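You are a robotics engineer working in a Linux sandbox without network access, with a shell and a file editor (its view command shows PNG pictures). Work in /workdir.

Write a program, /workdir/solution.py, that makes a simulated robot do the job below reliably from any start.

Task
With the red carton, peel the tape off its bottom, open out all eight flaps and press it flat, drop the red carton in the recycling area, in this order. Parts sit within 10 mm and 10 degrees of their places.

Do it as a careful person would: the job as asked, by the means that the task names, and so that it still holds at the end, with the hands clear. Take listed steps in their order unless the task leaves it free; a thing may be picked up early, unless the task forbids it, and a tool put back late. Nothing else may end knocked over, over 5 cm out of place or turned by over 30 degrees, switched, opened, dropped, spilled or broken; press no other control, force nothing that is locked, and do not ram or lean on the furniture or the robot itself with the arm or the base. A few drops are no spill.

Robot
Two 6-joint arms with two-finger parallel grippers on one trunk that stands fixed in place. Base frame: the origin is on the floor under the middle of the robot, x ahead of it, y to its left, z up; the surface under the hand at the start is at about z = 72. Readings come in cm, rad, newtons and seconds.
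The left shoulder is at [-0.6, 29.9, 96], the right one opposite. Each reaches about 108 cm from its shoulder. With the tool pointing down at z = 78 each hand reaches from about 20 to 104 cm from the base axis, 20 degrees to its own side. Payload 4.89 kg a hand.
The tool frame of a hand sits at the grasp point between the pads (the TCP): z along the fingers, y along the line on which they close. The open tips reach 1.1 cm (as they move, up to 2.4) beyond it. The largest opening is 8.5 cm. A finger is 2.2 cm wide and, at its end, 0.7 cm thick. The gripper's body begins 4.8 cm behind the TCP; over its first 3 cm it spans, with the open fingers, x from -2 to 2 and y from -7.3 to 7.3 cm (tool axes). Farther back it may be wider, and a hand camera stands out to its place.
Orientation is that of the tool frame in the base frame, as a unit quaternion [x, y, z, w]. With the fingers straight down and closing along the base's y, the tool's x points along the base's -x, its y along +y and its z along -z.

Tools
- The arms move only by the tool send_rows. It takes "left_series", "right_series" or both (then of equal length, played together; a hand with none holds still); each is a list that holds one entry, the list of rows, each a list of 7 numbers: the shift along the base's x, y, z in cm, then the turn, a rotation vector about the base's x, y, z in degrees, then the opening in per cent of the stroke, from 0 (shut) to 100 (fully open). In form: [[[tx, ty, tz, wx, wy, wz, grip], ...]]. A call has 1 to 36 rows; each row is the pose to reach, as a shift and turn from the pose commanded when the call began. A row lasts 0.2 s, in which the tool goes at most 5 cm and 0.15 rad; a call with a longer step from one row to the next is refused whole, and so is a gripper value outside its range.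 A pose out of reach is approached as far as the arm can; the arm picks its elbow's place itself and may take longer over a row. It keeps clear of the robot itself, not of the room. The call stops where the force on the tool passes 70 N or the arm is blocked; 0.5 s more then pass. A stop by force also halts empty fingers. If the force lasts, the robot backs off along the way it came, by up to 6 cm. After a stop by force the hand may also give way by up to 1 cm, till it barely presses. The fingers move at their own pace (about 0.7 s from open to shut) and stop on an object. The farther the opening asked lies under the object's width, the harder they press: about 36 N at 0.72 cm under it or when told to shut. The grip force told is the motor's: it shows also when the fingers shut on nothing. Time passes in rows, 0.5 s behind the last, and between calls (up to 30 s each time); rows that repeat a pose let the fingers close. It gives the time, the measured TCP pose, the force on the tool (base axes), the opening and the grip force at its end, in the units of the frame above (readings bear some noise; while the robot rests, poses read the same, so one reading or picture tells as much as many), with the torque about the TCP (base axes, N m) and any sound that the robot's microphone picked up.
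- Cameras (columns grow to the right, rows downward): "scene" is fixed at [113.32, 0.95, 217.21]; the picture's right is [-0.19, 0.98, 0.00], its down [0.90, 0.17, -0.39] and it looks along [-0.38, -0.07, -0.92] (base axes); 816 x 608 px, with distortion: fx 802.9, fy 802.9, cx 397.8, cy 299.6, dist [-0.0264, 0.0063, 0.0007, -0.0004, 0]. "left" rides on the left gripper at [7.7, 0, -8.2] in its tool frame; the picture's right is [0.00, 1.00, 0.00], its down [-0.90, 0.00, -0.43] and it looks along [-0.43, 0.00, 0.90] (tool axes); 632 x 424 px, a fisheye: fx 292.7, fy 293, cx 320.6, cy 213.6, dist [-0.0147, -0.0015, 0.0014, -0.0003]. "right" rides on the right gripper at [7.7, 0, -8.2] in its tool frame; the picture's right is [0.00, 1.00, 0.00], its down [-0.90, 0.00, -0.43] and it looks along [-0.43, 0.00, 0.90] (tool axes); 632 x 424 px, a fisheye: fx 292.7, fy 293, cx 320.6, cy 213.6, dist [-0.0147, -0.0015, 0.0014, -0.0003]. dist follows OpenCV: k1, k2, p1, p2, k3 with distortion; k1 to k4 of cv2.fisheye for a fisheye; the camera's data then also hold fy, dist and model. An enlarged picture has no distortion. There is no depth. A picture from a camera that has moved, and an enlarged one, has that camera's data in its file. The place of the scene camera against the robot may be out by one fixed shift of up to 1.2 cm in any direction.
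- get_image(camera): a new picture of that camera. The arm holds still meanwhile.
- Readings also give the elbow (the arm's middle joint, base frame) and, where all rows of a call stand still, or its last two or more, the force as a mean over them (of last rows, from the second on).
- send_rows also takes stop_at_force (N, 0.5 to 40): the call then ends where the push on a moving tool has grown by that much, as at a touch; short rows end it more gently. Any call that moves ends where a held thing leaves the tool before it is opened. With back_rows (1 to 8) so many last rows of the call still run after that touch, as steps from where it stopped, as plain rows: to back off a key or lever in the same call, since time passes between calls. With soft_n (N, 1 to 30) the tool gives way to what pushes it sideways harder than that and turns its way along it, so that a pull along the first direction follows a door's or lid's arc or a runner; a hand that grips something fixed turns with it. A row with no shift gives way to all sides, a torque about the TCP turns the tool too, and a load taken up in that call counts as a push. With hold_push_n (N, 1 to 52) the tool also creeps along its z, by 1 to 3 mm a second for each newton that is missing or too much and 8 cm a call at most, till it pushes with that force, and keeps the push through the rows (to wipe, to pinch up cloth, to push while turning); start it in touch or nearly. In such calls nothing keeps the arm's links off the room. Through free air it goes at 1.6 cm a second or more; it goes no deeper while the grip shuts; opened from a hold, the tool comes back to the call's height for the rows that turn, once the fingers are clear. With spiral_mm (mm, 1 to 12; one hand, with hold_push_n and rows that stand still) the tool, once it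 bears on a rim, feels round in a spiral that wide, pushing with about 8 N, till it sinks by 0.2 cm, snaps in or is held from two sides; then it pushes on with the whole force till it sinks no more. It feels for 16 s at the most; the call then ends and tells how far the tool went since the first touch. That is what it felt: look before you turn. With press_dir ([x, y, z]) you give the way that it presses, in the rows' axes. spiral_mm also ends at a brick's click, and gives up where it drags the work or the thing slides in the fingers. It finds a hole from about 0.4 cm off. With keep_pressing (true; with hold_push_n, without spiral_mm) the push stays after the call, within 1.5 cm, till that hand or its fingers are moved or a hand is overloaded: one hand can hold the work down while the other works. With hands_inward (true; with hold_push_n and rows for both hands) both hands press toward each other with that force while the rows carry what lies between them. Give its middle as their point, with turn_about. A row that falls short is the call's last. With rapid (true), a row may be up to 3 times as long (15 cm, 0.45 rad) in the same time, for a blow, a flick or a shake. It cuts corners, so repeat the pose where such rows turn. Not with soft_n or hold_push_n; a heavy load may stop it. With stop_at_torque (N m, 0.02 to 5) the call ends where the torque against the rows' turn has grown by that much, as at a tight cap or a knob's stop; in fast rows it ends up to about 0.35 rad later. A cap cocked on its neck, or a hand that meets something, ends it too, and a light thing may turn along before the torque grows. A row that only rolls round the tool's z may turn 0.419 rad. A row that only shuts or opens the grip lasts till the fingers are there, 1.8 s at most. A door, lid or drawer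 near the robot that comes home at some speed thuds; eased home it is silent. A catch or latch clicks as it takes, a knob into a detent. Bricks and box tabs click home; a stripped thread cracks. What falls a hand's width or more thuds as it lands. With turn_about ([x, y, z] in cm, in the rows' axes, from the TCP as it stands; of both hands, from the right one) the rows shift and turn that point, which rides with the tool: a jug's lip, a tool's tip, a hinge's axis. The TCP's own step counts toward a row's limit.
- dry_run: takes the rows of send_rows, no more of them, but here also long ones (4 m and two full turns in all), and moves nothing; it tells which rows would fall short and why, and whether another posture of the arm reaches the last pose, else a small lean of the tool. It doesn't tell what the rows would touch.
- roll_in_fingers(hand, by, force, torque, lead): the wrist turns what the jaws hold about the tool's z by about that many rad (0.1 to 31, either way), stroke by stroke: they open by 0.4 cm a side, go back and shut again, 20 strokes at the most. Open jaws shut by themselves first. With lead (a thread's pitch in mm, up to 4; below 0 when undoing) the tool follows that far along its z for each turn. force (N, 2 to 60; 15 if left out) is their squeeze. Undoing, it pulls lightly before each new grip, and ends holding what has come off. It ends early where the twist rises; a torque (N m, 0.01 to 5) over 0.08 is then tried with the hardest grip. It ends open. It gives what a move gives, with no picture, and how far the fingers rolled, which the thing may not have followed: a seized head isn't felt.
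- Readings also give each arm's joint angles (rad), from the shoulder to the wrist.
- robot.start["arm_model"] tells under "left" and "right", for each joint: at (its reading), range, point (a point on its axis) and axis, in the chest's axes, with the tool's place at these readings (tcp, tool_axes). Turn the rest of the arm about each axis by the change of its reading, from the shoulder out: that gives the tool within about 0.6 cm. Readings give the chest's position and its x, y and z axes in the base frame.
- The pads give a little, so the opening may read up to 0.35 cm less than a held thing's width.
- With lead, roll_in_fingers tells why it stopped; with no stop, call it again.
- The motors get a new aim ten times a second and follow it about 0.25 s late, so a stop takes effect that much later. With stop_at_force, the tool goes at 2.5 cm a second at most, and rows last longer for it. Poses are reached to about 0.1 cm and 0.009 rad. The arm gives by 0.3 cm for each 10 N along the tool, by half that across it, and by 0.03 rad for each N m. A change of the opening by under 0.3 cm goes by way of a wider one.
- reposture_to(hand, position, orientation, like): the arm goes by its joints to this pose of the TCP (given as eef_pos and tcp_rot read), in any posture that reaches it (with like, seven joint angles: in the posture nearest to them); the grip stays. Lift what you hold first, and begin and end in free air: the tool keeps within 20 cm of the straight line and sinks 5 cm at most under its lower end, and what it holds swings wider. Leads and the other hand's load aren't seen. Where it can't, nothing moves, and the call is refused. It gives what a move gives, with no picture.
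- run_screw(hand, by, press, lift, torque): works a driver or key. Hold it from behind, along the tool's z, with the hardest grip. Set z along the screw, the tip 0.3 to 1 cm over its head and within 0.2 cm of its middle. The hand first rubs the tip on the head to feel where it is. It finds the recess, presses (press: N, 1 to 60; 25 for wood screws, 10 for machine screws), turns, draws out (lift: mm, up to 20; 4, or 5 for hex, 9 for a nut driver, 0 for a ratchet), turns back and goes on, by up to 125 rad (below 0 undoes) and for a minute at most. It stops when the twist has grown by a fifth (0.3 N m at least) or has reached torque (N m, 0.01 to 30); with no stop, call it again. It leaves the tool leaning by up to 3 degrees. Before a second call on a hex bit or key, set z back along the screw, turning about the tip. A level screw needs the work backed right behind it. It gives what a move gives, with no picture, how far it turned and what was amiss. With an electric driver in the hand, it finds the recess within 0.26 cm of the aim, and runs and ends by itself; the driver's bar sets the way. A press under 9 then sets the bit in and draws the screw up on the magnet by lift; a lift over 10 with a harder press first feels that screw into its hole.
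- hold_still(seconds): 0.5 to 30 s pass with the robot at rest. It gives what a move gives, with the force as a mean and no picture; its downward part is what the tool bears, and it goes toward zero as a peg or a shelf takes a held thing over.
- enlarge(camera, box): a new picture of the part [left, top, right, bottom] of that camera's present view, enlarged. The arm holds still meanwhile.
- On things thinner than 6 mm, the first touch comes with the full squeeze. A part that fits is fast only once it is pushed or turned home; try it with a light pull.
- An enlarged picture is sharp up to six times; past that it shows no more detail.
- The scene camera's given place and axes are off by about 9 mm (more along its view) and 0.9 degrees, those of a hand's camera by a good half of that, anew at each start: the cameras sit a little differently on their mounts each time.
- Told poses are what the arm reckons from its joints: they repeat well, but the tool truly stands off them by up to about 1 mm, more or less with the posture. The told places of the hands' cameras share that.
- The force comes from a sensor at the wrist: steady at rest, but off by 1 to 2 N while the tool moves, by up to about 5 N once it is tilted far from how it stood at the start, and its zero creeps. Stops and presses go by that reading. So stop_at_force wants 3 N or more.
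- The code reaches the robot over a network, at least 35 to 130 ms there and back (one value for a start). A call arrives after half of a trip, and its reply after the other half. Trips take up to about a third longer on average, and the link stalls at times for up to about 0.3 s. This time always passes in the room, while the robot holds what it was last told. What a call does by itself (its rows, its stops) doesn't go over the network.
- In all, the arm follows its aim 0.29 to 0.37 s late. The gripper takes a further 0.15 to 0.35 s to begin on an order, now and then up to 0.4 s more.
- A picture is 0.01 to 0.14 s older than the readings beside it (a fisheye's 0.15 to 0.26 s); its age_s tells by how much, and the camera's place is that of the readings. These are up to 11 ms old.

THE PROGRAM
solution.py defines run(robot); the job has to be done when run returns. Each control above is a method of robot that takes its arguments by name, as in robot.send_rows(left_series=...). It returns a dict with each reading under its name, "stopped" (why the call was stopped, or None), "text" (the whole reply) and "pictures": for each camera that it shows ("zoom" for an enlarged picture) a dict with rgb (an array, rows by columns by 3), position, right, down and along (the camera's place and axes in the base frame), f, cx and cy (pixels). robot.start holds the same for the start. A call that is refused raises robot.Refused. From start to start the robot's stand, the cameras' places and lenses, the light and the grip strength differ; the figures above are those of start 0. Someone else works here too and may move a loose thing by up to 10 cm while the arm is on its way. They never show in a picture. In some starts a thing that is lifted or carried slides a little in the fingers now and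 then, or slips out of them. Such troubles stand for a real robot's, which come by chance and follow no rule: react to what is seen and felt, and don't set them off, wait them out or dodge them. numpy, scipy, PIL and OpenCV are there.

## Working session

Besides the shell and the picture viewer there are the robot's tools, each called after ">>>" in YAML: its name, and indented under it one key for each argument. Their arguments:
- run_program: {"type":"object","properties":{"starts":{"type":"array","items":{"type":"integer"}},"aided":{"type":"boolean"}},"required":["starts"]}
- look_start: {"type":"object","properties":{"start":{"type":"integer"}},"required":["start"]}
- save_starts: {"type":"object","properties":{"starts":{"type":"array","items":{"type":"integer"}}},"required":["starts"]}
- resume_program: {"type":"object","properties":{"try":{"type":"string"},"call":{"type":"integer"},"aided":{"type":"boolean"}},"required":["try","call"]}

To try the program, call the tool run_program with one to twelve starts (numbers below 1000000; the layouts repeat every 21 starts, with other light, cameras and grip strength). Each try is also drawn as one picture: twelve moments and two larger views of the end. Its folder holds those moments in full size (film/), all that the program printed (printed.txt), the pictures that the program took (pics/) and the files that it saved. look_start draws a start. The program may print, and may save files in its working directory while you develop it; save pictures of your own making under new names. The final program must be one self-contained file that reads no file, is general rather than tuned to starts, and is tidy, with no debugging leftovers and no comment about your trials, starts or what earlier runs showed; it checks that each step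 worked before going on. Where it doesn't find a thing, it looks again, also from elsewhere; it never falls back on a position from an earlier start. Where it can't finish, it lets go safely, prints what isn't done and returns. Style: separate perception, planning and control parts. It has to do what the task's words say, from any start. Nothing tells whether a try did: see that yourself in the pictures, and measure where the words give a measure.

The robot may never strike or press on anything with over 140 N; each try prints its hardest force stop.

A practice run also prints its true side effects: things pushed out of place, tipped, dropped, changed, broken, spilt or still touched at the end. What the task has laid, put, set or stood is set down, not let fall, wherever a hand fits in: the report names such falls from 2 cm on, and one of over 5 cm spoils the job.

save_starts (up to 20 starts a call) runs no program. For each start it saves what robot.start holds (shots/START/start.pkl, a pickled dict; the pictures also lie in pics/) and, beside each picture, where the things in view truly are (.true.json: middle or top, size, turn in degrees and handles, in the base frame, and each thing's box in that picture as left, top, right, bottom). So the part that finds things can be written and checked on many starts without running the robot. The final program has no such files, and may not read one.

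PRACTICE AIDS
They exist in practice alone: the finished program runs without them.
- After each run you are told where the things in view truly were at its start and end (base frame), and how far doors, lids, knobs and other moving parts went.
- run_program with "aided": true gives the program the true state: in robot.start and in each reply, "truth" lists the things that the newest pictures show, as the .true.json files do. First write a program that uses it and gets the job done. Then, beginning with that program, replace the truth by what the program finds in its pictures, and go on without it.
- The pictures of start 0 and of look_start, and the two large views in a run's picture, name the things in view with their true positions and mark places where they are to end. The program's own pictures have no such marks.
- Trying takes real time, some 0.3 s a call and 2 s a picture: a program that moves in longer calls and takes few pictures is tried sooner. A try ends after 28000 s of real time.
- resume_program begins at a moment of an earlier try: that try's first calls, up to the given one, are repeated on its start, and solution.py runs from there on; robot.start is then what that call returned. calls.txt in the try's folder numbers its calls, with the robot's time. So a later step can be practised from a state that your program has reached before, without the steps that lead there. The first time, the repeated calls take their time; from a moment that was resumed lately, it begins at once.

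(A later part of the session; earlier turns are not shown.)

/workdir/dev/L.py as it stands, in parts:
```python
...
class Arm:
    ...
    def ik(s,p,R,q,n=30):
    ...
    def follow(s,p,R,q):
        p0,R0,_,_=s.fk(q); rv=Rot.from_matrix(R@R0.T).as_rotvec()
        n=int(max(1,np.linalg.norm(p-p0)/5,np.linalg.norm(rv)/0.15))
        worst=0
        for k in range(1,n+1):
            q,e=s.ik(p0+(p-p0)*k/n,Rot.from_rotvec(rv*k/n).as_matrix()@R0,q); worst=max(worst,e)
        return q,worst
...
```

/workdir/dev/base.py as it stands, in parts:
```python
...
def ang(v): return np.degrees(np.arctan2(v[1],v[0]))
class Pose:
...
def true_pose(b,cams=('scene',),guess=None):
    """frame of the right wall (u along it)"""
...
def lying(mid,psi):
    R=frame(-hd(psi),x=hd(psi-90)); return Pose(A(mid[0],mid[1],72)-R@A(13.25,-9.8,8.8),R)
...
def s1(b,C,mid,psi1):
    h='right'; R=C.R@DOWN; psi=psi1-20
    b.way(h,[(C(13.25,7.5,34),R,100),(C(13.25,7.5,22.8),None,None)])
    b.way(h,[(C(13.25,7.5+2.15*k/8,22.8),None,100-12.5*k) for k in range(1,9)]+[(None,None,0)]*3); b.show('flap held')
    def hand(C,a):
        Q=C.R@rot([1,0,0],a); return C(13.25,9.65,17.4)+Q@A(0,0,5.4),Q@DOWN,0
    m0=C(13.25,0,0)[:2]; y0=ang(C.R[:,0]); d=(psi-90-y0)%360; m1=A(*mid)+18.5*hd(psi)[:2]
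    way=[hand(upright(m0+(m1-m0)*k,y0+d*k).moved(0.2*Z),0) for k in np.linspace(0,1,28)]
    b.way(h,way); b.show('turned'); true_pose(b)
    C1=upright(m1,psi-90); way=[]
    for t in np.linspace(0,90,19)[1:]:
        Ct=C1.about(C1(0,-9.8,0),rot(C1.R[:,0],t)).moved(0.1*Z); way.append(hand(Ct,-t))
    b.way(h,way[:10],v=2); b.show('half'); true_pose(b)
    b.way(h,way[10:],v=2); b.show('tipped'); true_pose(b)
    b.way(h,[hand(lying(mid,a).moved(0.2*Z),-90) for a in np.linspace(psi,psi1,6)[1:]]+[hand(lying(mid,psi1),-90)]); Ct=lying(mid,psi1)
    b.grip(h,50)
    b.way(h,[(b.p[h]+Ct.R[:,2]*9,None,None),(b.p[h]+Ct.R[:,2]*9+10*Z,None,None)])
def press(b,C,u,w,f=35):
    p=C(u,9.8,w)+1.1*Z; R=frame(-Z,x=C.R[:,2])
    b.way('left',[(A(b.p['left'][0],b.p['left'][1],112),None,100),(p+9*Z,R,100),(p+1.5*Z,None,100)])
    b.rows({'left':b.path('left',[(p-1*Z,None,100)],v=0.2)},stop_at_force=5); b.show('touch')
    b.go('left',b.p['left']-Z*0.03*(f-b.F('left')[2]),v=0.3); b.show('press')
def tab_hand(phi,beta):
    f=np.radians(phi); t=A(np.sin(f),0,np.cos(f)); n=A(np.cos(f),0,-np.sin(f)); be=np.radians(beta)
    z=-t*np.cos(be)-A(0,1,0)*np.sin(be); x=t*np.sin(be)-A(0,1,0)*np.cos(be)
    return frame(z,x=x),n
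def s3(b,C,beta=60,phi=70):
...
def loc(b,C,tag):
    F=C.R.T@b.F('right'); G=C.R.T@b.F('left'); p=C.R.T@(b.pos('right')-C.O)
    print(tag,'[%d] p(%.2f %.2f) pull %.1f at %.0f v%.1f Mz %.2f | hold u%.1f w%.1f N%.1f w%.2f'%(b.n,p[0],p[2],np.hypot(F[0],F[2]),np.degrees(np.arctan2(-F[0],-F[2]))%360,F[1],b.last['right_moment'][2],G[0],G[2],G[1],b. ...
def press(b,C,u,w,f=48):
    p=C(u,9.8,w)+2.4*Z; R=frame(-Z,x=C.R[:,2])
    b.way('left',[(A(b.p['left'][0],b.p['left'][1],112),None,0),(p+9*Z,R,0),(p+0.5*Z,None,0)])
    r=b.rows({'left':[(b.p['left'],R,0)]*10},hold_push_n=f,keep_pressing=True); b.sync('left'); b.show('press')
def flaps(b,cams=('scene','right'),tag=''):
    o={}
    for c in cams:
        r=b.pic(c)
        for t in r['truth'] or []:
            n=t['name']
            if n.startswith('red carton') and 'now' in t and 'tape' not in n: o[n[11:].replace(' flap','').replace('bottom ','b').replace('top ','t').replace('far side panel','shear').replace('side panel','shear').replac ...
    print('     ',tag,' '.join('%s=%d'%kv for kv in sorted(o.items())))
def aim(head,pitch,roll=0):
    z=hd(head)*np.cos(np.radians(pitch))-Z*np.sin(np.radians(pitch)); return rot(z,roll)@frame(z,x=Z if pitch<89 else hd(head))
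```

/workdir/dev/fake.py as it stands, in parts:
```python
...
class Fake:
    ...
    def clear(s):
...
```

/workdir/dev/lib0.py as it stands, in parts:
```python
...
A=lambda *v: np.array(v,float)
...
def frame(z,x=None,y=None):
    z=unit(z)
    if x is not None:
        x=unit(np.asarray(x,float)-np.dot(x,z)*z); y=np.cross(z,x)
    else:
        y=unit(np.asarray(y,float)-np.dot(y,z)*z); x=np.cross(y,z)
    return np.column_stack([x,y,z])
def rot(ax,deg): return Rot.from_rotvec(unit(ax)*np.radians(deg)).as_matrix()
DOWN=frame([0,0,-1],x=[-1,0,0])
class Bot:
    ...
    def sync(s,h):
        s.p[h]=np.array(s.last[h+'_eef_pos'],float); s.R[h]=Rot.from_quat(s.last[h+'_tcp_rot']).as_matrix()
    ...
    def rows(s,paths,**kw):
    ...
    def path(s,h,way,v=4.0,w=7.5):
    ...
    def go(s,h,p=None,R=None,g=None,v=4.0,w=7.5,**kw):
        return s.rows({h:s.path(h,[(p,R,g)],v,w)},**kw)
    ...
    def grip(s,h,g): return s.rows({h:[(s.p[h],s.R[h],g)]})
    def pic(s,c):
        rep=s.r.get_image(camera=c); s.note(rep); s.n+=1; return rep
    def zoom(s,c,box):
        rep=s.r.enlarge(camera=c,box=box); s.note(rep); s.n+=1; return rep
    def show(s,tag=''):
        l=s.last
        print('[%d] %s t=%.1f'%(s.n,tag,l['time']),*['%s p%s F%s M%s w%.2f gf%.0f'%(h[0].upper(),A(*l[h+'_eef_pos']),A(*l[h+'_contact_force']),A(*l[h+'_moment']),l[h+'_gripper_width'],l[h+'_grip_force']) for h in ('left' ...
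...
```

View /workdir/v/m.jpg

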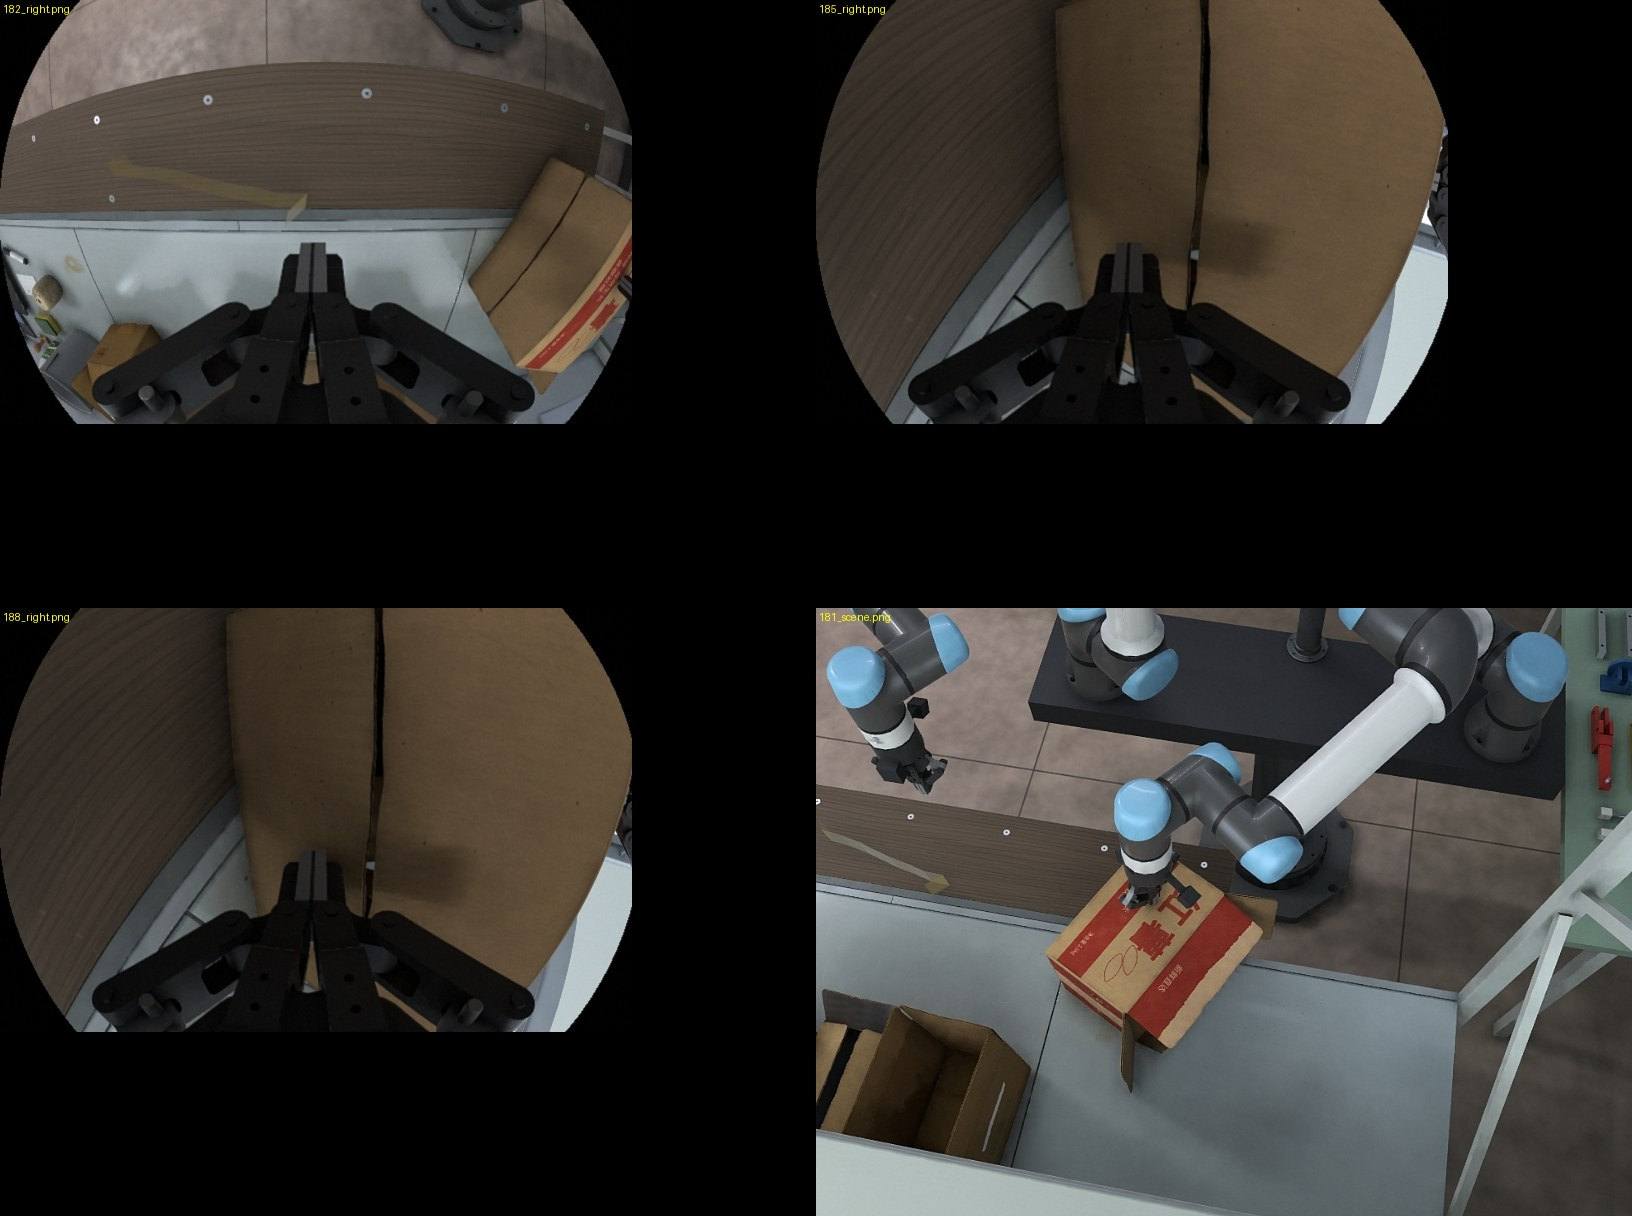

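```bash
cd /workdir/dev; cat > /tmp/t.py <<'EOF'
import sys; sys.path.insert(0,'/workdir/dev')
from fake import *
exec(open('/workdir/dev/base.py').read())
F=Fake(0); C=lying((65,-20),-118)
for h,o in (('right','left'),('left','right')):
  for delta in (-40,0,40):
    for pitch in (20,30):
      for roll in (0,90,-90,180):
        ao=F.arm[o]; F.q[o],_=ao.follow(C(18 if o=='left' else 9,12.2,9),frame(-Z,x=C.R[:,2]) if o=='left' else DOWN,ao.q0)
        R=aim(-28-delta,pitch,roll); a=F.arm[h]
        p=C(26.5,0.5,0)-2.4*R[:,2]; base=A(6,42 if h=='left' else -42,0); W=p-24.2*R[:,2]; h0=ang(W-base)
        q,_=a.ik(A(p[0],p[1],100),rot(Z,h0)@DOWN,a.q0,60)
        q,_=a.follow(A(p[0],p[1],100),aim(h0,60,180),q)
        q,_=a.follow(A(p[0],p[1],100),aim(-28-delta,pitch,180),q)
        for r in np.linspace(180,roll%360,5): q,_=a.follow(A(p[0],p[1],100),aim(-28-delta,pitch,r),q)
        m={}
        for al in (0,45,90,135,200):
            p=C(25,9.6-8*np.cos(np.radians(al)),-8*np.sin(np.radians(al)))-2.4*R[:,2]
            q,e=a.follow(p,R,q); F.q[h]=q; c={k:v[0] for k,v in F.clear().items() if k in('arms',h[0]+'tab',h[0]+'self')}
            c.update(e=-e*100,elb=164-np.degrees(q[2]),s5=abs(np.sin(q[4]))*10,q6=175-abs(np.degrees(q[5])))
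            for k,v in c.items(): m[k]=min(m.get(k,999),v)
        if m['e']>-0.5: print(h,delta,pitch,roll,{k:round(v) for k,v in m.items()})
EOF
python3 /tmp/t.py
```

```text
right 0 20 0 {'arms': 4, 'rtab': 12, 'rself': 2, 'e': 0, 'elb': 16, 's5': 5, 'q6': 21}
right 0 20 90 {'arms': 4, 'rtab': 8, 'rself': -1, 'e': 0, 'elb': 16, 's5': 5, 'q6': 111}
right 0 20 -90 {'arms': 4, 'rtab': 8, 'rself': 2, 'e': 0, 'elb': 16, 's5': 5, 'q6': 50}
right 0 20 180 {'arms': 4, 'rtab': 5, 'rself': 2, 'e': 0, 'elb': 16, 's5': 5, 'q6': 140}
right 0 30 0 {'arms': 3, 'rtab': 14, 'rself': 4, 'e': 0, 'elb': 14, 's5': 6, 'q6': 27}
right 0 30 90 {'arms': 4, 'rtab': 10, 'rself': 0, 'e': 0, 'elb': 14, 's5': 6, 'q6': 117}
right 0 30 -90 {'arms': 4, 'rtab': 10, 'rself': 4, 'e': 0, 'elb': 14, 's5': 6, 'q6': 42}
right 0 30 180 {'arms': 4, 'rtab': 8, 'rself': 4, 'e': 0, 'elb': 14, 's5': 6, 'q6': 132}
right 40 20 0 {'arms': 0, 'rtab': 12, 'rself': -1, 'e': 0, 'elb': 39, 's5': 4, 'q6': 113}
right 40 20 90 {'arms': 0, 'rtab': 8, 'rself': 3, 'e': 0, 'elb': 39, 's5': 4, 'q6': 135}
right 40 20 180 {'arms': 0, 'rtab': 5, 'rself': 3, 'e': 0, 'elb': 39, 's5': 4, 'q6': 45}
right 40 30 0 {'arms': 0, 'rtab': 14, 'rself': 0, 'e': 0, 'elb': 37, 's5': 5, 'q6': 101}
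right 40 30 90 {'arms': 1, 'rtab': 10, 'rself': 3, 'e': 0, 'elb': 37, 's5': 5, 'q6': 149}
right 40 30 180 {'arms': 1, 'rtab': 8, 'rself': 3, 'e': 0, 'elb': 37, 's5': 5, 'q6': 59}
left -40 20 90 {'arms': 2, 'ltab': 8, 'lself': 3, 'e': 0, 'elb': 82, 's5': 4, 'q6': 22}
left -40 20 -90 {'arms': 2, 'ltab': 8, 'lself': -3, 'e': 0, 'elb': 82, 's5': 4, 'q6': 134}
left -40 20 180 {'arms': 2, 'ltab': 5, 'lself': 2, 'e': 0, 'elb': 82, 's5': 4, 'q6': 112}
left -40 30 90 {'arms': 1, 'ltab': 10, 'lself': 4, 'e': 0, 'elb': 82, 's5': 5, 'q6': 17}
left -40 30 -90 {'arms': 1, 'ltab': 10, 'lself': -2, 'e': 0, 'elb': 82, 's5': 5, 'q6': 142}
left -40 30 180 {'arms': 1, 'ltab': 8, 'lself': 4, 'e': 0, 'elb': 82, 's5': 5, 'q6': 107}
left 0 20 90 {'arms': 7, 'ltab': 7, 'lself': 6, 'e': 0, 'elb': 60, 's5': 9, 'q6': 73}
left 0 20 -90 {'arms': 7, 'ltab': 7, 'lself': 5, 'e': 0, 'elb': 60, 's5': 9, 'q6': 93}
left 0 20 180 {'arms': 7, 'ltab': 5, 'lself': 6, 'e': 0, 'elb': 60, 's5': 9, 'q6': 163}
left 0 30 90 {'arms': 7, 'ltab': 10, 'lself': 7, 'e': 0, 'elb': 61, 's5': 9, 'q6': 68}
left 0 30 -90 {'arms': 7, 'ltab': 10, 'lself': 5, 'e': 0, 'elb': 61, 's5': 9, 'q6': 96}
left 0 30 180 {'arms': 7, 'ltab': 8, 'lself': 7, 'e': 0, 'elb': 61, 's5': 9, 'q6': 158}
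left 40 20 0 {'arms': 7, 'ltab': 6, 'lself': 5, 'e': 0, 'elb': 55, 's5': 8, 'q6': 4}
left 40 20 90 {'arms': 7, 'ltab': 6, 'lself': 5, 'e': 0, 'elb': 55, 's5': 8, 'q6': 94}
left 40 20 -90 {'arms': 7, 'ltab': 6, 'lself': 5, 'e': 0, 'elb': 55, 's5': 8, 'q6': 71}
left 40 20 180 {'arms': 7, 'ltab': 5, 'lself': 5, 'e': 0, 'elb': 55, 's5': 8, 'q6': 161}
left 40 30 0 {'arms': 7, 'ltab': 11, 'lself': 6, 'e': 0, 'elb': 56, 's5': 9, 'q6': 7}
left 40 30 90 {'arms': 7, 'ltab': 10, 'lself': 6, 'e': 0, 'elb': 56, 's5': 9, 'q6': 97}
left 40 30 -90 {'arms': 6, 'ltab': 10, 'lself': 6, 'e': 0, 'elb': 56, 's5': 9, 'q6': 66}
left 40 30 180 {'arms': 7, 'ltab': 8, 'lself': 6, 'e': 0, 'elb': 56, 's5': 9, 'q6': 156}
```

```bash
cd /workdir/dev; python3 - <<'EOF'
s=open('base.py').read()
s=s.replace("""    b.grip(h,50)
    b.way(h,[(b.p[h]+Ct.R[:,2]*9,None,None),(b.p[h]+Ct.R[:,2]*9+10*Z,None,None)])""","""    b.grip(h,60)
    b.way(h,[(b.p[h]+3.5*Z,None,None),(b.p[h]+3.5*Z-Ct.R[:,2]*5.5,None,None),(b.p[h]+10*Z-Ct.R[:,2]*4,None,None)])""")
s=s[:s.index("def press(b,C,u,w,f=35)")]+s[s.index("def tab_hand"):]
s=s[:s.index("def press(b,C,u,w,f=48)")]+s[s.index("def flaps"):]
s+='''
def press(b,h,C,u,w,xdir,via,f=48):
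    p=C(u,9.8,w)+2.4*Z; R=frame(-Z,x=xdir)
    b.way(h,[(C(via[0],9.8,via[1])+16*Z,R,0),(p+7*Z,R,0),(p+0.5*Z,None,0)])
    r=b.rows({h:[(b.p[h],R,0)]*10},hold_push_n=f,keep_pressing=True); b.sync(h); b.show('press')
def sc(a): return A(np.sin(np.radians(a)),np.cos(np.radians(a)))
def s4(b,C,phi=70,end=190):
    h='right'; J0=C(26.7,0,4.5); p0,R0=b.p[h],b.R[h]
    def hand(T,aT):
        Q=rot(Z,aT-phi); return C(T[0],0,T[1])+Q@(p0-J0),Q@R0,0
    b.way(h,[hand((26.7,4.5),a) for a in np.linspace(phi,110,7)[1:]]); loc(b,C,'tab up')
    for lo,hi in ((0,40),(40,80),(80,120),(120,155),(155,end)):
        b.way(h,[hand(A(26.7,0)+A(-0.2,-0.4)*min(1,a/90)+4.5*sc(a),np.interp(a,[0,90,end],[110,120,150])) for a in np.linspace(lo,hi,9)[1:]]); loc(b,C,'a1=%d'%hi)
    flaps(b)
    for s in np.arange(3,31,3.0):
        r=b.go(h,*hand(A(26.5-s,-0.4)+(4.5+s)*sc(end),150),v=0.8); loc(b,C,'s=%.2f'%s)
        if s%6==0: flaps(b,('right',))
        if r['stopped']: break
def s5(b):
    h='right'
    b.way(h,[(A(49,-92,82.3),None,0),(A(49,-92,75.6),None,0)])
    b.rows({h:b.path(h,[(A(49,-92,74),None,0)],v=0.2)},stop_at_force=3); b.show('down')
    b.grip(h,40); b.way(h,[(b.p[h]+12*Z,None,None),(A(50,-55,105),DOWN,0)])
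def wedge(b,C,delta=40,pitch=25):
    h='left'; R=aim(ang(-C.R[:,0])-delta,pitch,90); d=-sc(90-delta)
    E=lambda uw,v:(C(uw[0],v,uw[1])-2.35*R[:,2]+1.1*R[:,0],R,0)
    K=A(26.65,0.5)+A(0.03,-0.03)
    b.way(h,[(C(38,22,6),None,0),(C(36,14,0),R,0),E(K-5*d+A(1,-1),1),E(K-2*d+A(0.3,-0.3),1)]); r=b.pic(h); b.zoom(h,[220,150,420,300])
    for s in (-0.5,0,0.35,0.7):
        b.go(h,*E(K+s*d,1),v=0.3); print('s',s,C.R.T@b.F(h)); flaps(b,('left',))
    P=K+0.7*d
    for k in range(3):
        P=P+0.6*A(-0.3,-0.95); b.go(h,*E(P,1),v=0.3); print('out',P,C.R.T@b.F(h)); flaps(b,('left',))
    b.go(h,*E(A(23.5,-2.5),1.8),v=0.5); print('in',C.R.T@b.F(h)); flaps(b,('left',))
    for a0,a1 in ((20,90),(90,195)):
        b.way(h,[E((23.5,0.2-7.5*sc(a)[0]),9.65-7.5*sc(a)[1]) for a in np.linspace(a0,a1,12)]); print('arc',C.R.T@b.F(h)); flaps(b,('left','scene'))
    b.way(h,[(b.p[h]+8*C.R[:,0]-2*C.R[:,2],None,0),(A(42,15,112),DOWN,0)]); flaps(b,('left','scene'))
def lower_flap(b,C):
    h='right'; R=aim(ang(C.R[:,2]),60,180); T=lambda v,w:(C(13.25,v,w)-2.35*R[:,2],R,0)
    b.way(h,[(C(13.25,22,-10),R,0),T(5,-4),T(1.2,1.2),T(-2.2,2.0)]); flaps(b,('right',))
    b.way(h,[T(-9.65+max(0.95,7*sc(a)[1]),0.2-7*sc(a)[0]+1.2*sc(a)[1]) for a in np.linspace(0,85,12)]); print(b.F(h)); flaps(b,('right',))
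    b.go(h,b.p[h]+8*Z); flaps(b,('right',))
def end_flap(b,C,sg):
    """sg=+1: back flap"""
    h='right'; u0=13.25+sg*13.25
    R=aim(ang(C.R[:,2])+sg*45,50,180); T=lambda u,w,R=R:(C(u,-3,w)-2.35*R[:,2],R,0)
    b.way(h,[(C(13.25,6,-10),R,0),T(13.25-sg*6,-4),T(13.25+sg*1.5,3),T(13.25+sg*5,4.3)]); print(b.F(h)); flaps(b,('right',))
    way=[]
    for a in np.linspace(-25,110,16):
        way.append(T(u0-sg*7.5*sc(a)[1],0.5-7.5*sc(a)[0]))
    b.way(h,way[:8]); print(b.F(h)); flaps(b,('right',))
    b.way(h,way[8:]); print(b.F(h)); flaps(b,('right',))
    b.go(h,C(13.25,6,-14)); flaps(b,('right',))
'''
open('base.py','w').write(s)
EOF
cat > x.py <<'EOF'
def run(robot):
    b=Bot(robot); off=robot.off if type(robot).__name__=='Fake' else A(0,0,0)
    C=true_pose(b,guess=Pose(A(59,-21,72)+off,rot(Z,2.8)))
    b.go('left',[42,15,115])
    mid,psi=(65,-20),-118
    s1(b,C,mid,psi)
    b.go('right',[45,-40,115],DOWN)
    C=true_pose(b,guess=lying(mid,psi))
    press(b,'left',C,18,8.5,-C.R[:,2],(33,8))
    C=true_pose(b,guess=C)
    s3(b,C); s4(b,C); s5(b); flaps(b)
    b.way('left',[(b.p['left']+6*Z,None,0),(C(36,26,6),None,0),(A(42,15,112),DOWN,0)])
    press(b,'right',C,10,10,C.R[:,2],(12,-8),30)
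    C=true_pose(b,guess=C); print('CALL',b.n)
    wedge(b,C)
    b.go('right',b.p['right']+14*Z); print('CALL',b.n)
    lower_flap(b,C); end_flap(b,C,-1); end_flap(b,C,1)
    true_pose(b)
    print('.'*2500)
EOF
cat lib0.py base.py x.py > ../solution.py; python3 fake.py 0 | grep '!!' | cut -c1-170
```

```text
  !! call 34 r q[ -72   44   98  133   61 -106] err0.000 dq0.00 s0.87 rtab=3(cam)
  !! call 35 r q[ -72   44   98  133   61 -106] err0.000 dq0.00 s0.87 rtab=3(cam)
  !! call 53 r q[-11  25 124 159  61 175] err2.003 dq0.13 s0.87
  !! call 54 r q[-21  30 132 166  60 175] err1.989 dq0.02 s0.87 rtab=5(body)
  !! call 55 r q[-21  17 130 152  60 175] err1.792 dq0.13 s0.87
  !! call 56 r q[ -4  36 127 201  77 175] err2.955 dq0.15 s0.86 rself=6(fore/w3)
  !! call 57 r q[-15  34 133 202  70 175] err2.929 dq0.03 s0.94
  !! call 58 r q[-20  37 122 193  67 175] err2.757 dq0.03 s0.92
  !! call 59 r q[-28  11 148 189  63 175] err2.683 dq0.11 s0.89
  !! call 60 r q[ -9  30 110 120  55 175] err2.409 dq0.16 s0.77
  !! call 61 r q[-18  24 119 118  58 175] err1.080 dq0.05 s0.82
  !! call 62 r q[-19  15 133 122  59 175] err0.909 dq0.03 s0.85
  !! call 63 r q[-28  19 110  98  63 175] err0.860 dq0.10 s0.86
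```

```bash
cd /workdir; ls; ls dev; cat dev/lib0.py; cat dev/base.py; cat dev/x.py
```

```text
dev
dump.py
pics
runs
shots
solution.py
start0
v
L.py
base.py
cam.py
e1.py
e2.py
e3.py
e4.py
e5.py
fake.py
kin.py
last.sh
lib0.py
mont.py
pr.sh
srch.py
srch2.py
x.py
import numpy as np, pickle
from scipy.spatial.transform import Rotation as Rot, Slerp
np.set_printoptions(precision=2, suppress=True, linewidth=200)
A=lambda *v: np.array(v,float)
def unit(v):
    v=np.asarray(v,float); return v/np.linalg.norm(v)
def frame(z,x=None,y=None):
    z=unit(z)
    if x is not None:
        x=unit(np.asarray(x,float)-np.dot(x,z)*z); y=np.cross(z,x)
    else:
        y=unit(np.asarray(y,float)-np.dot(y,z)*z); x=np.cross(y,z)
    return np.column_stack([x,y,z])
def rot(ax,deg): return Rot.from_rotvec(unit(ax)*np.radians(deg)).as_matrix()
DOWN=frame([0,0,-1],x=[-1,0,0])
class Bot:
    def __init__(s,robot):
        s.r=robot; s.last=robot.start; s.p={}; s.R={}; s.g={}; s.truth={}
        s.n=0
        for h in ('left','right'):
            s.sync(h); s.g[h]=min(100,max(0,s.last[h+'_gripper_width']/8.5*100))
            if s.last[h+'_grip_force']>5: s.g[h]=0
        s.note(s.last)
    def sync(s,h):
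        s.p[h]=np.array(s.last[h+'_eef_pos'],float); s.R[h]=Rot.from_quat(s.last[h+'_tcp_rot']).as_matrix()
    def note(s,rep):
        t=rep.get('truth')
        if t:
            if isinstance(t,dict): t=t.get('things',t)
            for x in t: s.truth[x['name']]=x
    def pos(s,h): return np.array(s.last[h+'_eef_pos'],float)
    def F(s,h): return np.array(s.last[h+'_contact_force'],float)
    def rows(s,paths,**kw):
        n=max(len(v) for v in paths.values())
        i=0
        while i<n:
            args={}
            for h,v in paths.items():
                v=v+[v[-1]]*(n-len(v))
                rows=[]
                for p,R,g in v[i:i+36]:
                    rows.append([*map(float,p-s.p[h]),*map(float,np.degrees(Rot.from_matrix(R@s.R[h].T).as_rotvec())),float(g)])
                args[h+'_series']=[rows]
            rep=s.r.send_rows(**args,**kw); s.last=rep; s.note(rep); s.n+=1
            for h,v in paths.items():
                v=v+[v[-1]]*(n-len(v))
                s.p[h],s.R[h],s.g[h]=v[min(i+36,n)-1]
            extra=[l for l in rep['text'].split('\n') if l and not l.startswith(('time:','left_','right_','chest','left joints allow','right joints allow'))]
            if extra: print('   NOTE',extra)
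            if rep['stopped'] or 'short by' in rep['text'] or 'out of reach' in rep['text']:
                print('STOPPED',rep['stopped'])
                for h in paths: s.sync(h)
                return rep
            i+=36
        return rep
    def path(s,h,way,v=4.0,w=7.5):
        p0,R0,g0=s.p[h],s.R[h],s.g[h]; out=[]
        for p,R,g in way:
            p=p0 if p is None else np.array(p,float); R=R0 if R is None else R; g=g0 if g is None else g
            rv=Rot.from_matrix(R@R0.T).as_rotvec()
            n=int(max(1,np.ceil(np.linalg.norm(p-p0)/v-1e-6),np.ceil(np.degrees(np.linalg.norm(rv))/w-1e-6)))
            for k in range(1,n+1):
                out.append((p0+(p-p0)*k/n,Rot.from_rotvec(rv*k/n).as_matrix()@R0,g))
            p0,R0,g0=p,R,g
        return out
    def go(s,h,p=None,R=None,g=None,v=4.0,w=7.5,**kw):
        return s.rows({h:s.path(h,[(p,R,g)],v,w)},**kw)
    def way(s,h,way,v=4.0,w=7.5,**kw):
        return s.rows({h:s.path(h,way,v,w)},**kw)
    def grip(s,h,g): return s.rows({h:[(s.p[h],s.R[h],g)]})
    def pic(s,c):
        rep=s.r.get_image(camera=c); s.note(rep); s.n+=1; return rep
    def zoom(s,c,box):
        rep=s.r.enlarge(camera=c,box=box); s.note(rep); s.n+=1; return rep
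    def show(s,tag=''):
        l=s.last
        print('[%d] %s t=%.1f'%(s.n,tag,l['time']),*['%s p%s F%s M%s w%.2f gf%.0f'%(h[0].upper(),A(*l[h+'_eef_pos']),A(*l[h+'_contact_force']),A(*l[h+'_moment']),l[h+'_gripper_width'],l[h+'_grip_force']) for h in ('left','right')])
def tr(rep,full=False):
    t=rep.get('truth') or []
    if isinstance(t,dict): t=t.get('things',t)
    o=[]
    for x in t:
        if x['name'].startswith('red'):
            if full: print('   ',{k:v for k,v in x.items() if k!='box'})
            elif 'now' in x: o.append('%s=%.0f'%(x['name'][11:].replace(' flap','').replace(' ','_'),x['now']))
            else: o.append('%s c%s yaw%s tilt%s'%(x['name'],x.get('centre'),x.get('yaw'),x.get('tilt')))
    if o: print('    ',' '.join(sorted(o)))
Z=A(0,0,1)
def hd(deg): return A(np.cos(np.radians(deg)),np.sin(np.radians(deg)),0)
def ang(v): return np.degrees(np.arctan2(v[1],v[0]))
class Pose:
    def __init__(s,O,R): s.O=np.array(O,float); s.R=R
    def __call__(s,u,v,w): return s.O+s.R@A(u,v,w)
    def about(s,p,Q): return Pose(p+Q@(s.O-p),Q@s.R)
    def moved(s,d): return Pose(s.O+d,s.R)
def true_pose(b,cams=('scene',),guess=None):
    """frame of the right wall (u along it)"""
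    if type(b.r).__name__=='Fake': return guess
    T={}
    for c in cams:
        r=b.pic(c); tr(r); T.update({x['name']:x for x in r['truth'] or []})
    for n,v in (('red carton side panel',-9.65),('red carton far side panel',9.65)):
        if n in T:
            t=T[n]; w=unit(t['axis']); u=unit(A(*t['centre'])-t['pivot']); u=unit(rot(w,-np.sign(v)*0.66)@u); R=frame(w,x=u)
            C=Pose(A(*t['centre'])-R@A(13.25,v,8.8),R)
            if v>0:
                a=np.radians(t['now']); C=C.moved(-R@A(19*np.sin(a),19*(np.cos(a)-1),0))
            print('   pose',C.O,'u',R[:,0],'w',R[:,2],'mid',C(13.25,0,8.8),'psi %.1f'%ang(-R[:,2])); return C
    return guess
def lying(mid,psi):
    R=frame(-hd(psi),x=hd(psi-90)); return Pose(A(mid[0],mid[1],72)-R@A(13.25,-9.8,8.8),R)
def upright(mid,yaw):
    R=rot(Z,yaw); return Pose(A(mid[0],mid[1],72)-R@A(13.25,0,0),R)
def probe(b,h,xy):
    b.go(h,A(*xy,77),DOWN,0); b.grip(h,0)
    b.rows({h:b.path(h,[(A(*xy,72.5),None,0)],v=0.2)},stop_at_force=5); b.show('probe')
    b.go(h,A(*xy,85))
def s1(b,C,mid,psi1):
    h='right'; R=C.R@DOWN; psi=psi1-20
    b.way(h,[(C(13.25,7.5,34),R,100),(C(13.25,7.5,22.8),None,None)])
    b.way(h,[(C(13.25,7.5+2.15*k/8,22.8),None,100-12.5*k) for k in range(1,9)]+[(None,None,0)]*3); b.show('flap held')
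    def hand(C,a):
        Q=C.R@rot([1,0,0],a); return C(13.25,9.65,17.4)+Q@A(0,0,5.4),Q@DOWN,0
    m0=C(13.25,0,0)[:2]; y0=ang(C.R[:,0]); d=(psi-90-y0)%360; m1=A(*mid)+18.5*hd(psi)[:2]
    way=[hand(upright(m0+(m1-m0)*k,y0+d*k).moved(0.2*Z),0) for k in np.linspace(0,1,28)]
    b.way(h,way); b.show('turned'); true_pose(b)
    C1=upright(m1,psi-90); way=[]
    for t in np.linspace(0,90,19)[1:]:
        Ct=C1.about(C1(0,-9.8,0),rot(C1.R[:,0],t)).moved(0.1*Z); way.append(hand(Ct,-t))
    b.way(h,way[:10],v=2); b.show('half'); true_pose(b)
    b.way(h,way[10:],v=2); b.show('tipped'); true_pose(b)
    b.way(h,[hand(lying(mid,a).moved(0.2*Z),-90) for a in np.linspace(psi,psi1,6)[1:]]+[hand(lying(mid,psi1),-90)]); Ct=lying(mid,psi1)
    b.grip(h,60)
    b.way(h,[(b.p[h]+3.5*Z,None,None),(b.p[h]+3.5*Z-Ct.R[:,2]*5.5,None,None),(b.p[h]+10*Z-Ct.R[:,2]*4,None,None)])
def tab_hand(phi,beta):
    f=np.radians(phi); t=A(np.sin(f),0,np.cos(f)); n=A(np.cos(f),0,-np.sin(f)); be=np.radians(beta)
    z=-t*np.cos(be)-A(0,1,0)*np.sin(be); x=t*np.sin(be)-A(0,1,0)*np.cos(be)
    return frame(z,x=x),n
def s3(b,C,beta=60,phi=70):
    h='right'; Rl,n=tab_hand(phi,beta); R=C.R@Rl; z=Rl[:,2]; x=Rl[:,0]
    def tcp(w,gap,g): # wall-side finger's pad corner
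        return C(*(A(26.65+gap+0.7*n[0],-1.2,w)+n*(g*0.085/2)-2.35*z+1.1*x))
    g=45
    b.way(h,[(A(45,-30,112),rot(Z,-10)@DOWN,g),(tcp(7.6,5,g)+A(0,0,14),R,g),(tcp(7.6,4,g),R,g)]); b.pic(h)
    b.go(h,tcp(7.6,0.1,g),v=1); b.show('wall'); tr(b.pic(h))
    b.go(h,tcp(4.7,0.1,g),v=0.4); b.show('under'); tr(b.pic(h))
    b.way(h,[(tcp(4.62,0.1,k),R,k) for k in (40,35,30,25,20,15,10,5,0,0,0,0)]); b.show('pinch'); tr(b.pic(h))

def tape(b,C,cams=('scene','right')):
    o={}
    for c in cams:
        r=b.pic(c)
        for t in r['truth'] or []:
            if t['name']=='red carton tape length':
                p=C.R.T@(A(*t['pivot'])-C.O); o[(round(p[0],1),round(p[2],1))]=round(t['now'])
            if t['name']=='red carton far side panel': o['yaw']=round(ang(A(*t['axis']))-ang(C.R[:,2]),1); o['shear']=t['now']
    print('     tape',o)
def loc(b,C,tag):
    F=C.R.T@b.F('right'); G=C.R.T@b.F('left'); p=C.R.T@(b.pos('right')-C.O)
    print(tag,'[%d] p(%.2f %.2f) pull %.1f at %.0f v%.1f Mz %.2f | hold u%.1f w%.1f N%.1f w%.2f'%(b.n,p[0],p[2],np.hypot(F[0],F[2]),np.degrees(np.arctan2(-F[0],-F[2]))%360,F[1],b.last['right_moment'][2],G[0],G[2],G[1],b.last['right_gripper_width']))
def flaps(b,cams=('scene','right'),tag=''):
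    o={}
    for c in cams:
        r=b.pic(c)
        for t in r['truth'] or []:
            n=t['name']
            if n.startswith('red carton') and 'now' in t and 'tape' not in n: o[n[11:].replace(' flap','').replace('bottom ','b').replace('top ','t').replace('far side panel','shear').replace('side panel','shear').replace('end panel','shear')]=round(t['now'])
    print('     ',tag,' '.join('%s=%d'%kv for kv in sorted(o.items())))
def aim(head,pitch,roll=0):
    z=hd(head)*np.cos(np.radians(pitch))-Z*np.sin(np.radians(pitch)); return rot(z,roll)@frame(z,x=Z if pitch<89 else hd(head))

def press(b,h,C,u,w,xdir,via,f=48):
    p=C(u,9.8,w)+2.4*Z; R=frame(-Z,x=xdir)
    b.way(h,[(C(via[0],9.8,via[1])+16*Z,R,0),(p+7*Z,R,0),(p+0.5*Z,None,0)])
    r=b.rows({h:[(b.p[h],R,0)]*10},hold_push_n=f,keep_pressing=True); b.sync(h); b.show('press')
def sc(a): return A(np.sin(np.radians(a)),np.cos(np.radians(a)))
def s4(b,C,phi=70,end=190):
    h='right'; J0=C(26.7,0,4.5); p0,R0=b.p[h],b.R[h]
    def hand(T,aT):
        Q=rot(Z,aT-phi); return C(T[0],0,T[1])+Q@(p0-J0),Q@R0,0
    b.way(h,[hand((26.7,4.5),a) for a in np.linspace(phi,110,7)[1:]]); loc(b,C,'tab up')
    for lo,hi in ((0,40),(40,80),(80,120),(120,155),(155,end)):
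        b.way(h,[hand(A(26.7,0)+A(-0.2,-0.4)*min(1,a/90)+4.5*sc(a),np.interp(a,[0,90,end],[110,120,150])) for a in np.linspace(lo,hi,9)[1:]]); loc(b,C,'a1=%d'%hi)
    flaps(b)
    for s in np.arange(3,31,3.0):
        r=b.go(h,*hand(A(26.5-s,-0.4)+(4.5+s)*sc(end),150),v=0.8); loc(b,C,'s=%.2f'%s)
        if s%6==0: flaps(b,('right',))
        if r['stopped']: break
def s5(b):
    h='right'
    b.way(h,[(A(49,-92,82.3),None,0),(A(49,-92,75.6),None,0)])
    b.rows({h:b.path(h,[(A(49,-92,74),None,0)],v=0.2)},stop_at_force=3); b.show('down')
    b.grip(h,40); b.way(h,[(b.p[h]+12*Z,None,None),(A(50,-55,105),DOWN,0)])
def wedge(b,C,delta=40,pitch=25):
    h='left'; R=aim(ang(-C.R[:,0])-delta,pitch,90); d=-sc(90-delta)
    E=lambda uw,v:(C(uw[0],v,uw[1])-2.35*R[:,2]+1.1*R[:,0],R,0)
    K=A(26.65,0.5)+A(0.03,-0.03)
    b.way(h,[(C(38,22,6),None,0),(C(36,14,0),R,0),E(K-5*d+A(1,-1),1),E(K-2*d+A(0.3,-0.3),1)]); r=b.pic(h); b.zoom(h,[220,150,420,300])
    for s in (-0.5,0,0.35,0.7):
        b.go(h,*E(K+s*d,1),v=0.3); print('s',s,C.R.T@b.F(h)); flaps(b,('left',))
    P=K+0.7*d
    for k in range(3):
        P=P+0.6*A(-0.3,-0.95); b.go(h,*E(P,1),v=0.3); print('out',P,C.R.T@b.F(h)); flaps(b,('left',))
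    b.go(h,*E(A(23.5,-2.5),1.8),v=0.5); print('in',C.R.T@b.F(h)); flaps(b,('left',))
    for a0,a1 in ((20,90),(90,195)):
        b.way(h,[E((23.5,0.2-7.5*sc(a)[0]),9.65-7.5*sc(a)[1]) for a in np.linspace(a0,a1,12)]); print('arc',C.R.T@b.F(h)); flaps(b,('left','scene'))
    b.way(h,[(b.p[h]+8*C.R[:,0]-2*C.R[:,2],None,0),(A(42,15,112),DOWN,0)]); flaps(b,('left','scene'))
def lower_flap(b,C):
    h='right'; R=aim(ang(C.R[:,2]),60,180); T=lambda v,w:(C(13.25,v,w)-2.35*R[:,2],R,0)
    b.way(h,[(C(13.25,22,-10),R,0),T(5,-4),T(1.2,1.2),T(-2.2,2.0)]); flaps(b,('right',))
    b.way(h,[T(-9.65+max(0.95,7*sc(a)[1]),0.2-7*sc(a)[0]+1.2*sc(a)[1]) for a in np.linspace(0,85,12)]); print(b.F(h)); flaps(b,('right',))
    b.go(h,b.p[h]+8*Z); flaps(b,('right',))
def end_flap(b,C,sg):
    """sg=+1: back flap"""
    h='right'; u0=13.25+sg*13.25
    R=aim(ang(C.R[:,2])+sg*45,50,180); T=lambda u,w,R=R:(C(u,-3,w)-2.35*R[:,2],R,0)
    b.way(h,[(C(13.25,6,-10),R,0),T(13.25-sg*6,-4),T(13.25+sg*1.5,3),T(13.25+sg*5,4.3)]); print(b.F(h)); flaps(b,('right',))
    way=[]
    for a in np.linspace(-25,110,16):
        way.append(T(u0-sg*7.5*sc(a)[1],0.5-7.5*sc(a)[0]))
    b.way(h,way[:8]); print(b.F(h)); flaps(b,('right',))
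    b.way(h,way[8:]); print(b.F(h)); flaps(b,('right',))
    b.go(h,C(13.25,6,-14)); flaps(b,('right',))
def run(robot):
    b=Bot(robot); off=robot.off if type(robot).__name__=='Fake' else A(0,0,0)
    C=true_pose(b,guess=Pose(A(59,-21,72)+off,rot(Z,2.8)))
    b.go('left',[42,15,115])
    mid,psi=(65,-20),-118
    s1(b,C,mid,psi)
    b.go('right',[45,-40,115],DOWN)
    C=true_pose(b,guess=lying(mid,psi))
    press(b,'left',C,18,8.5,-C.R[:,2],(33,8))
    C=true_pose(b,guess=C)
    s3(b,C); s4(b,C); s5(b); flaps(b)
    b.way('left',[(b.p['left']+6*Z,None,0),(C(36,26,6),None,0),(A(42,15,112),DOWN,0)])
    press(b,'right',C,10,10,C.R[:,2],(12,-8),30)
    C=true_pose(b,guess=C); print('CALL',b.n)
    wedge(b,C)
    b.go('right',b.p['right']+14*Z); print('CALL',b.n)
    lower_flap(b,C); end_flap(b,C,-1); end_flap(b,C,1)
    true_pose(b)
    print('.'*2500)
```

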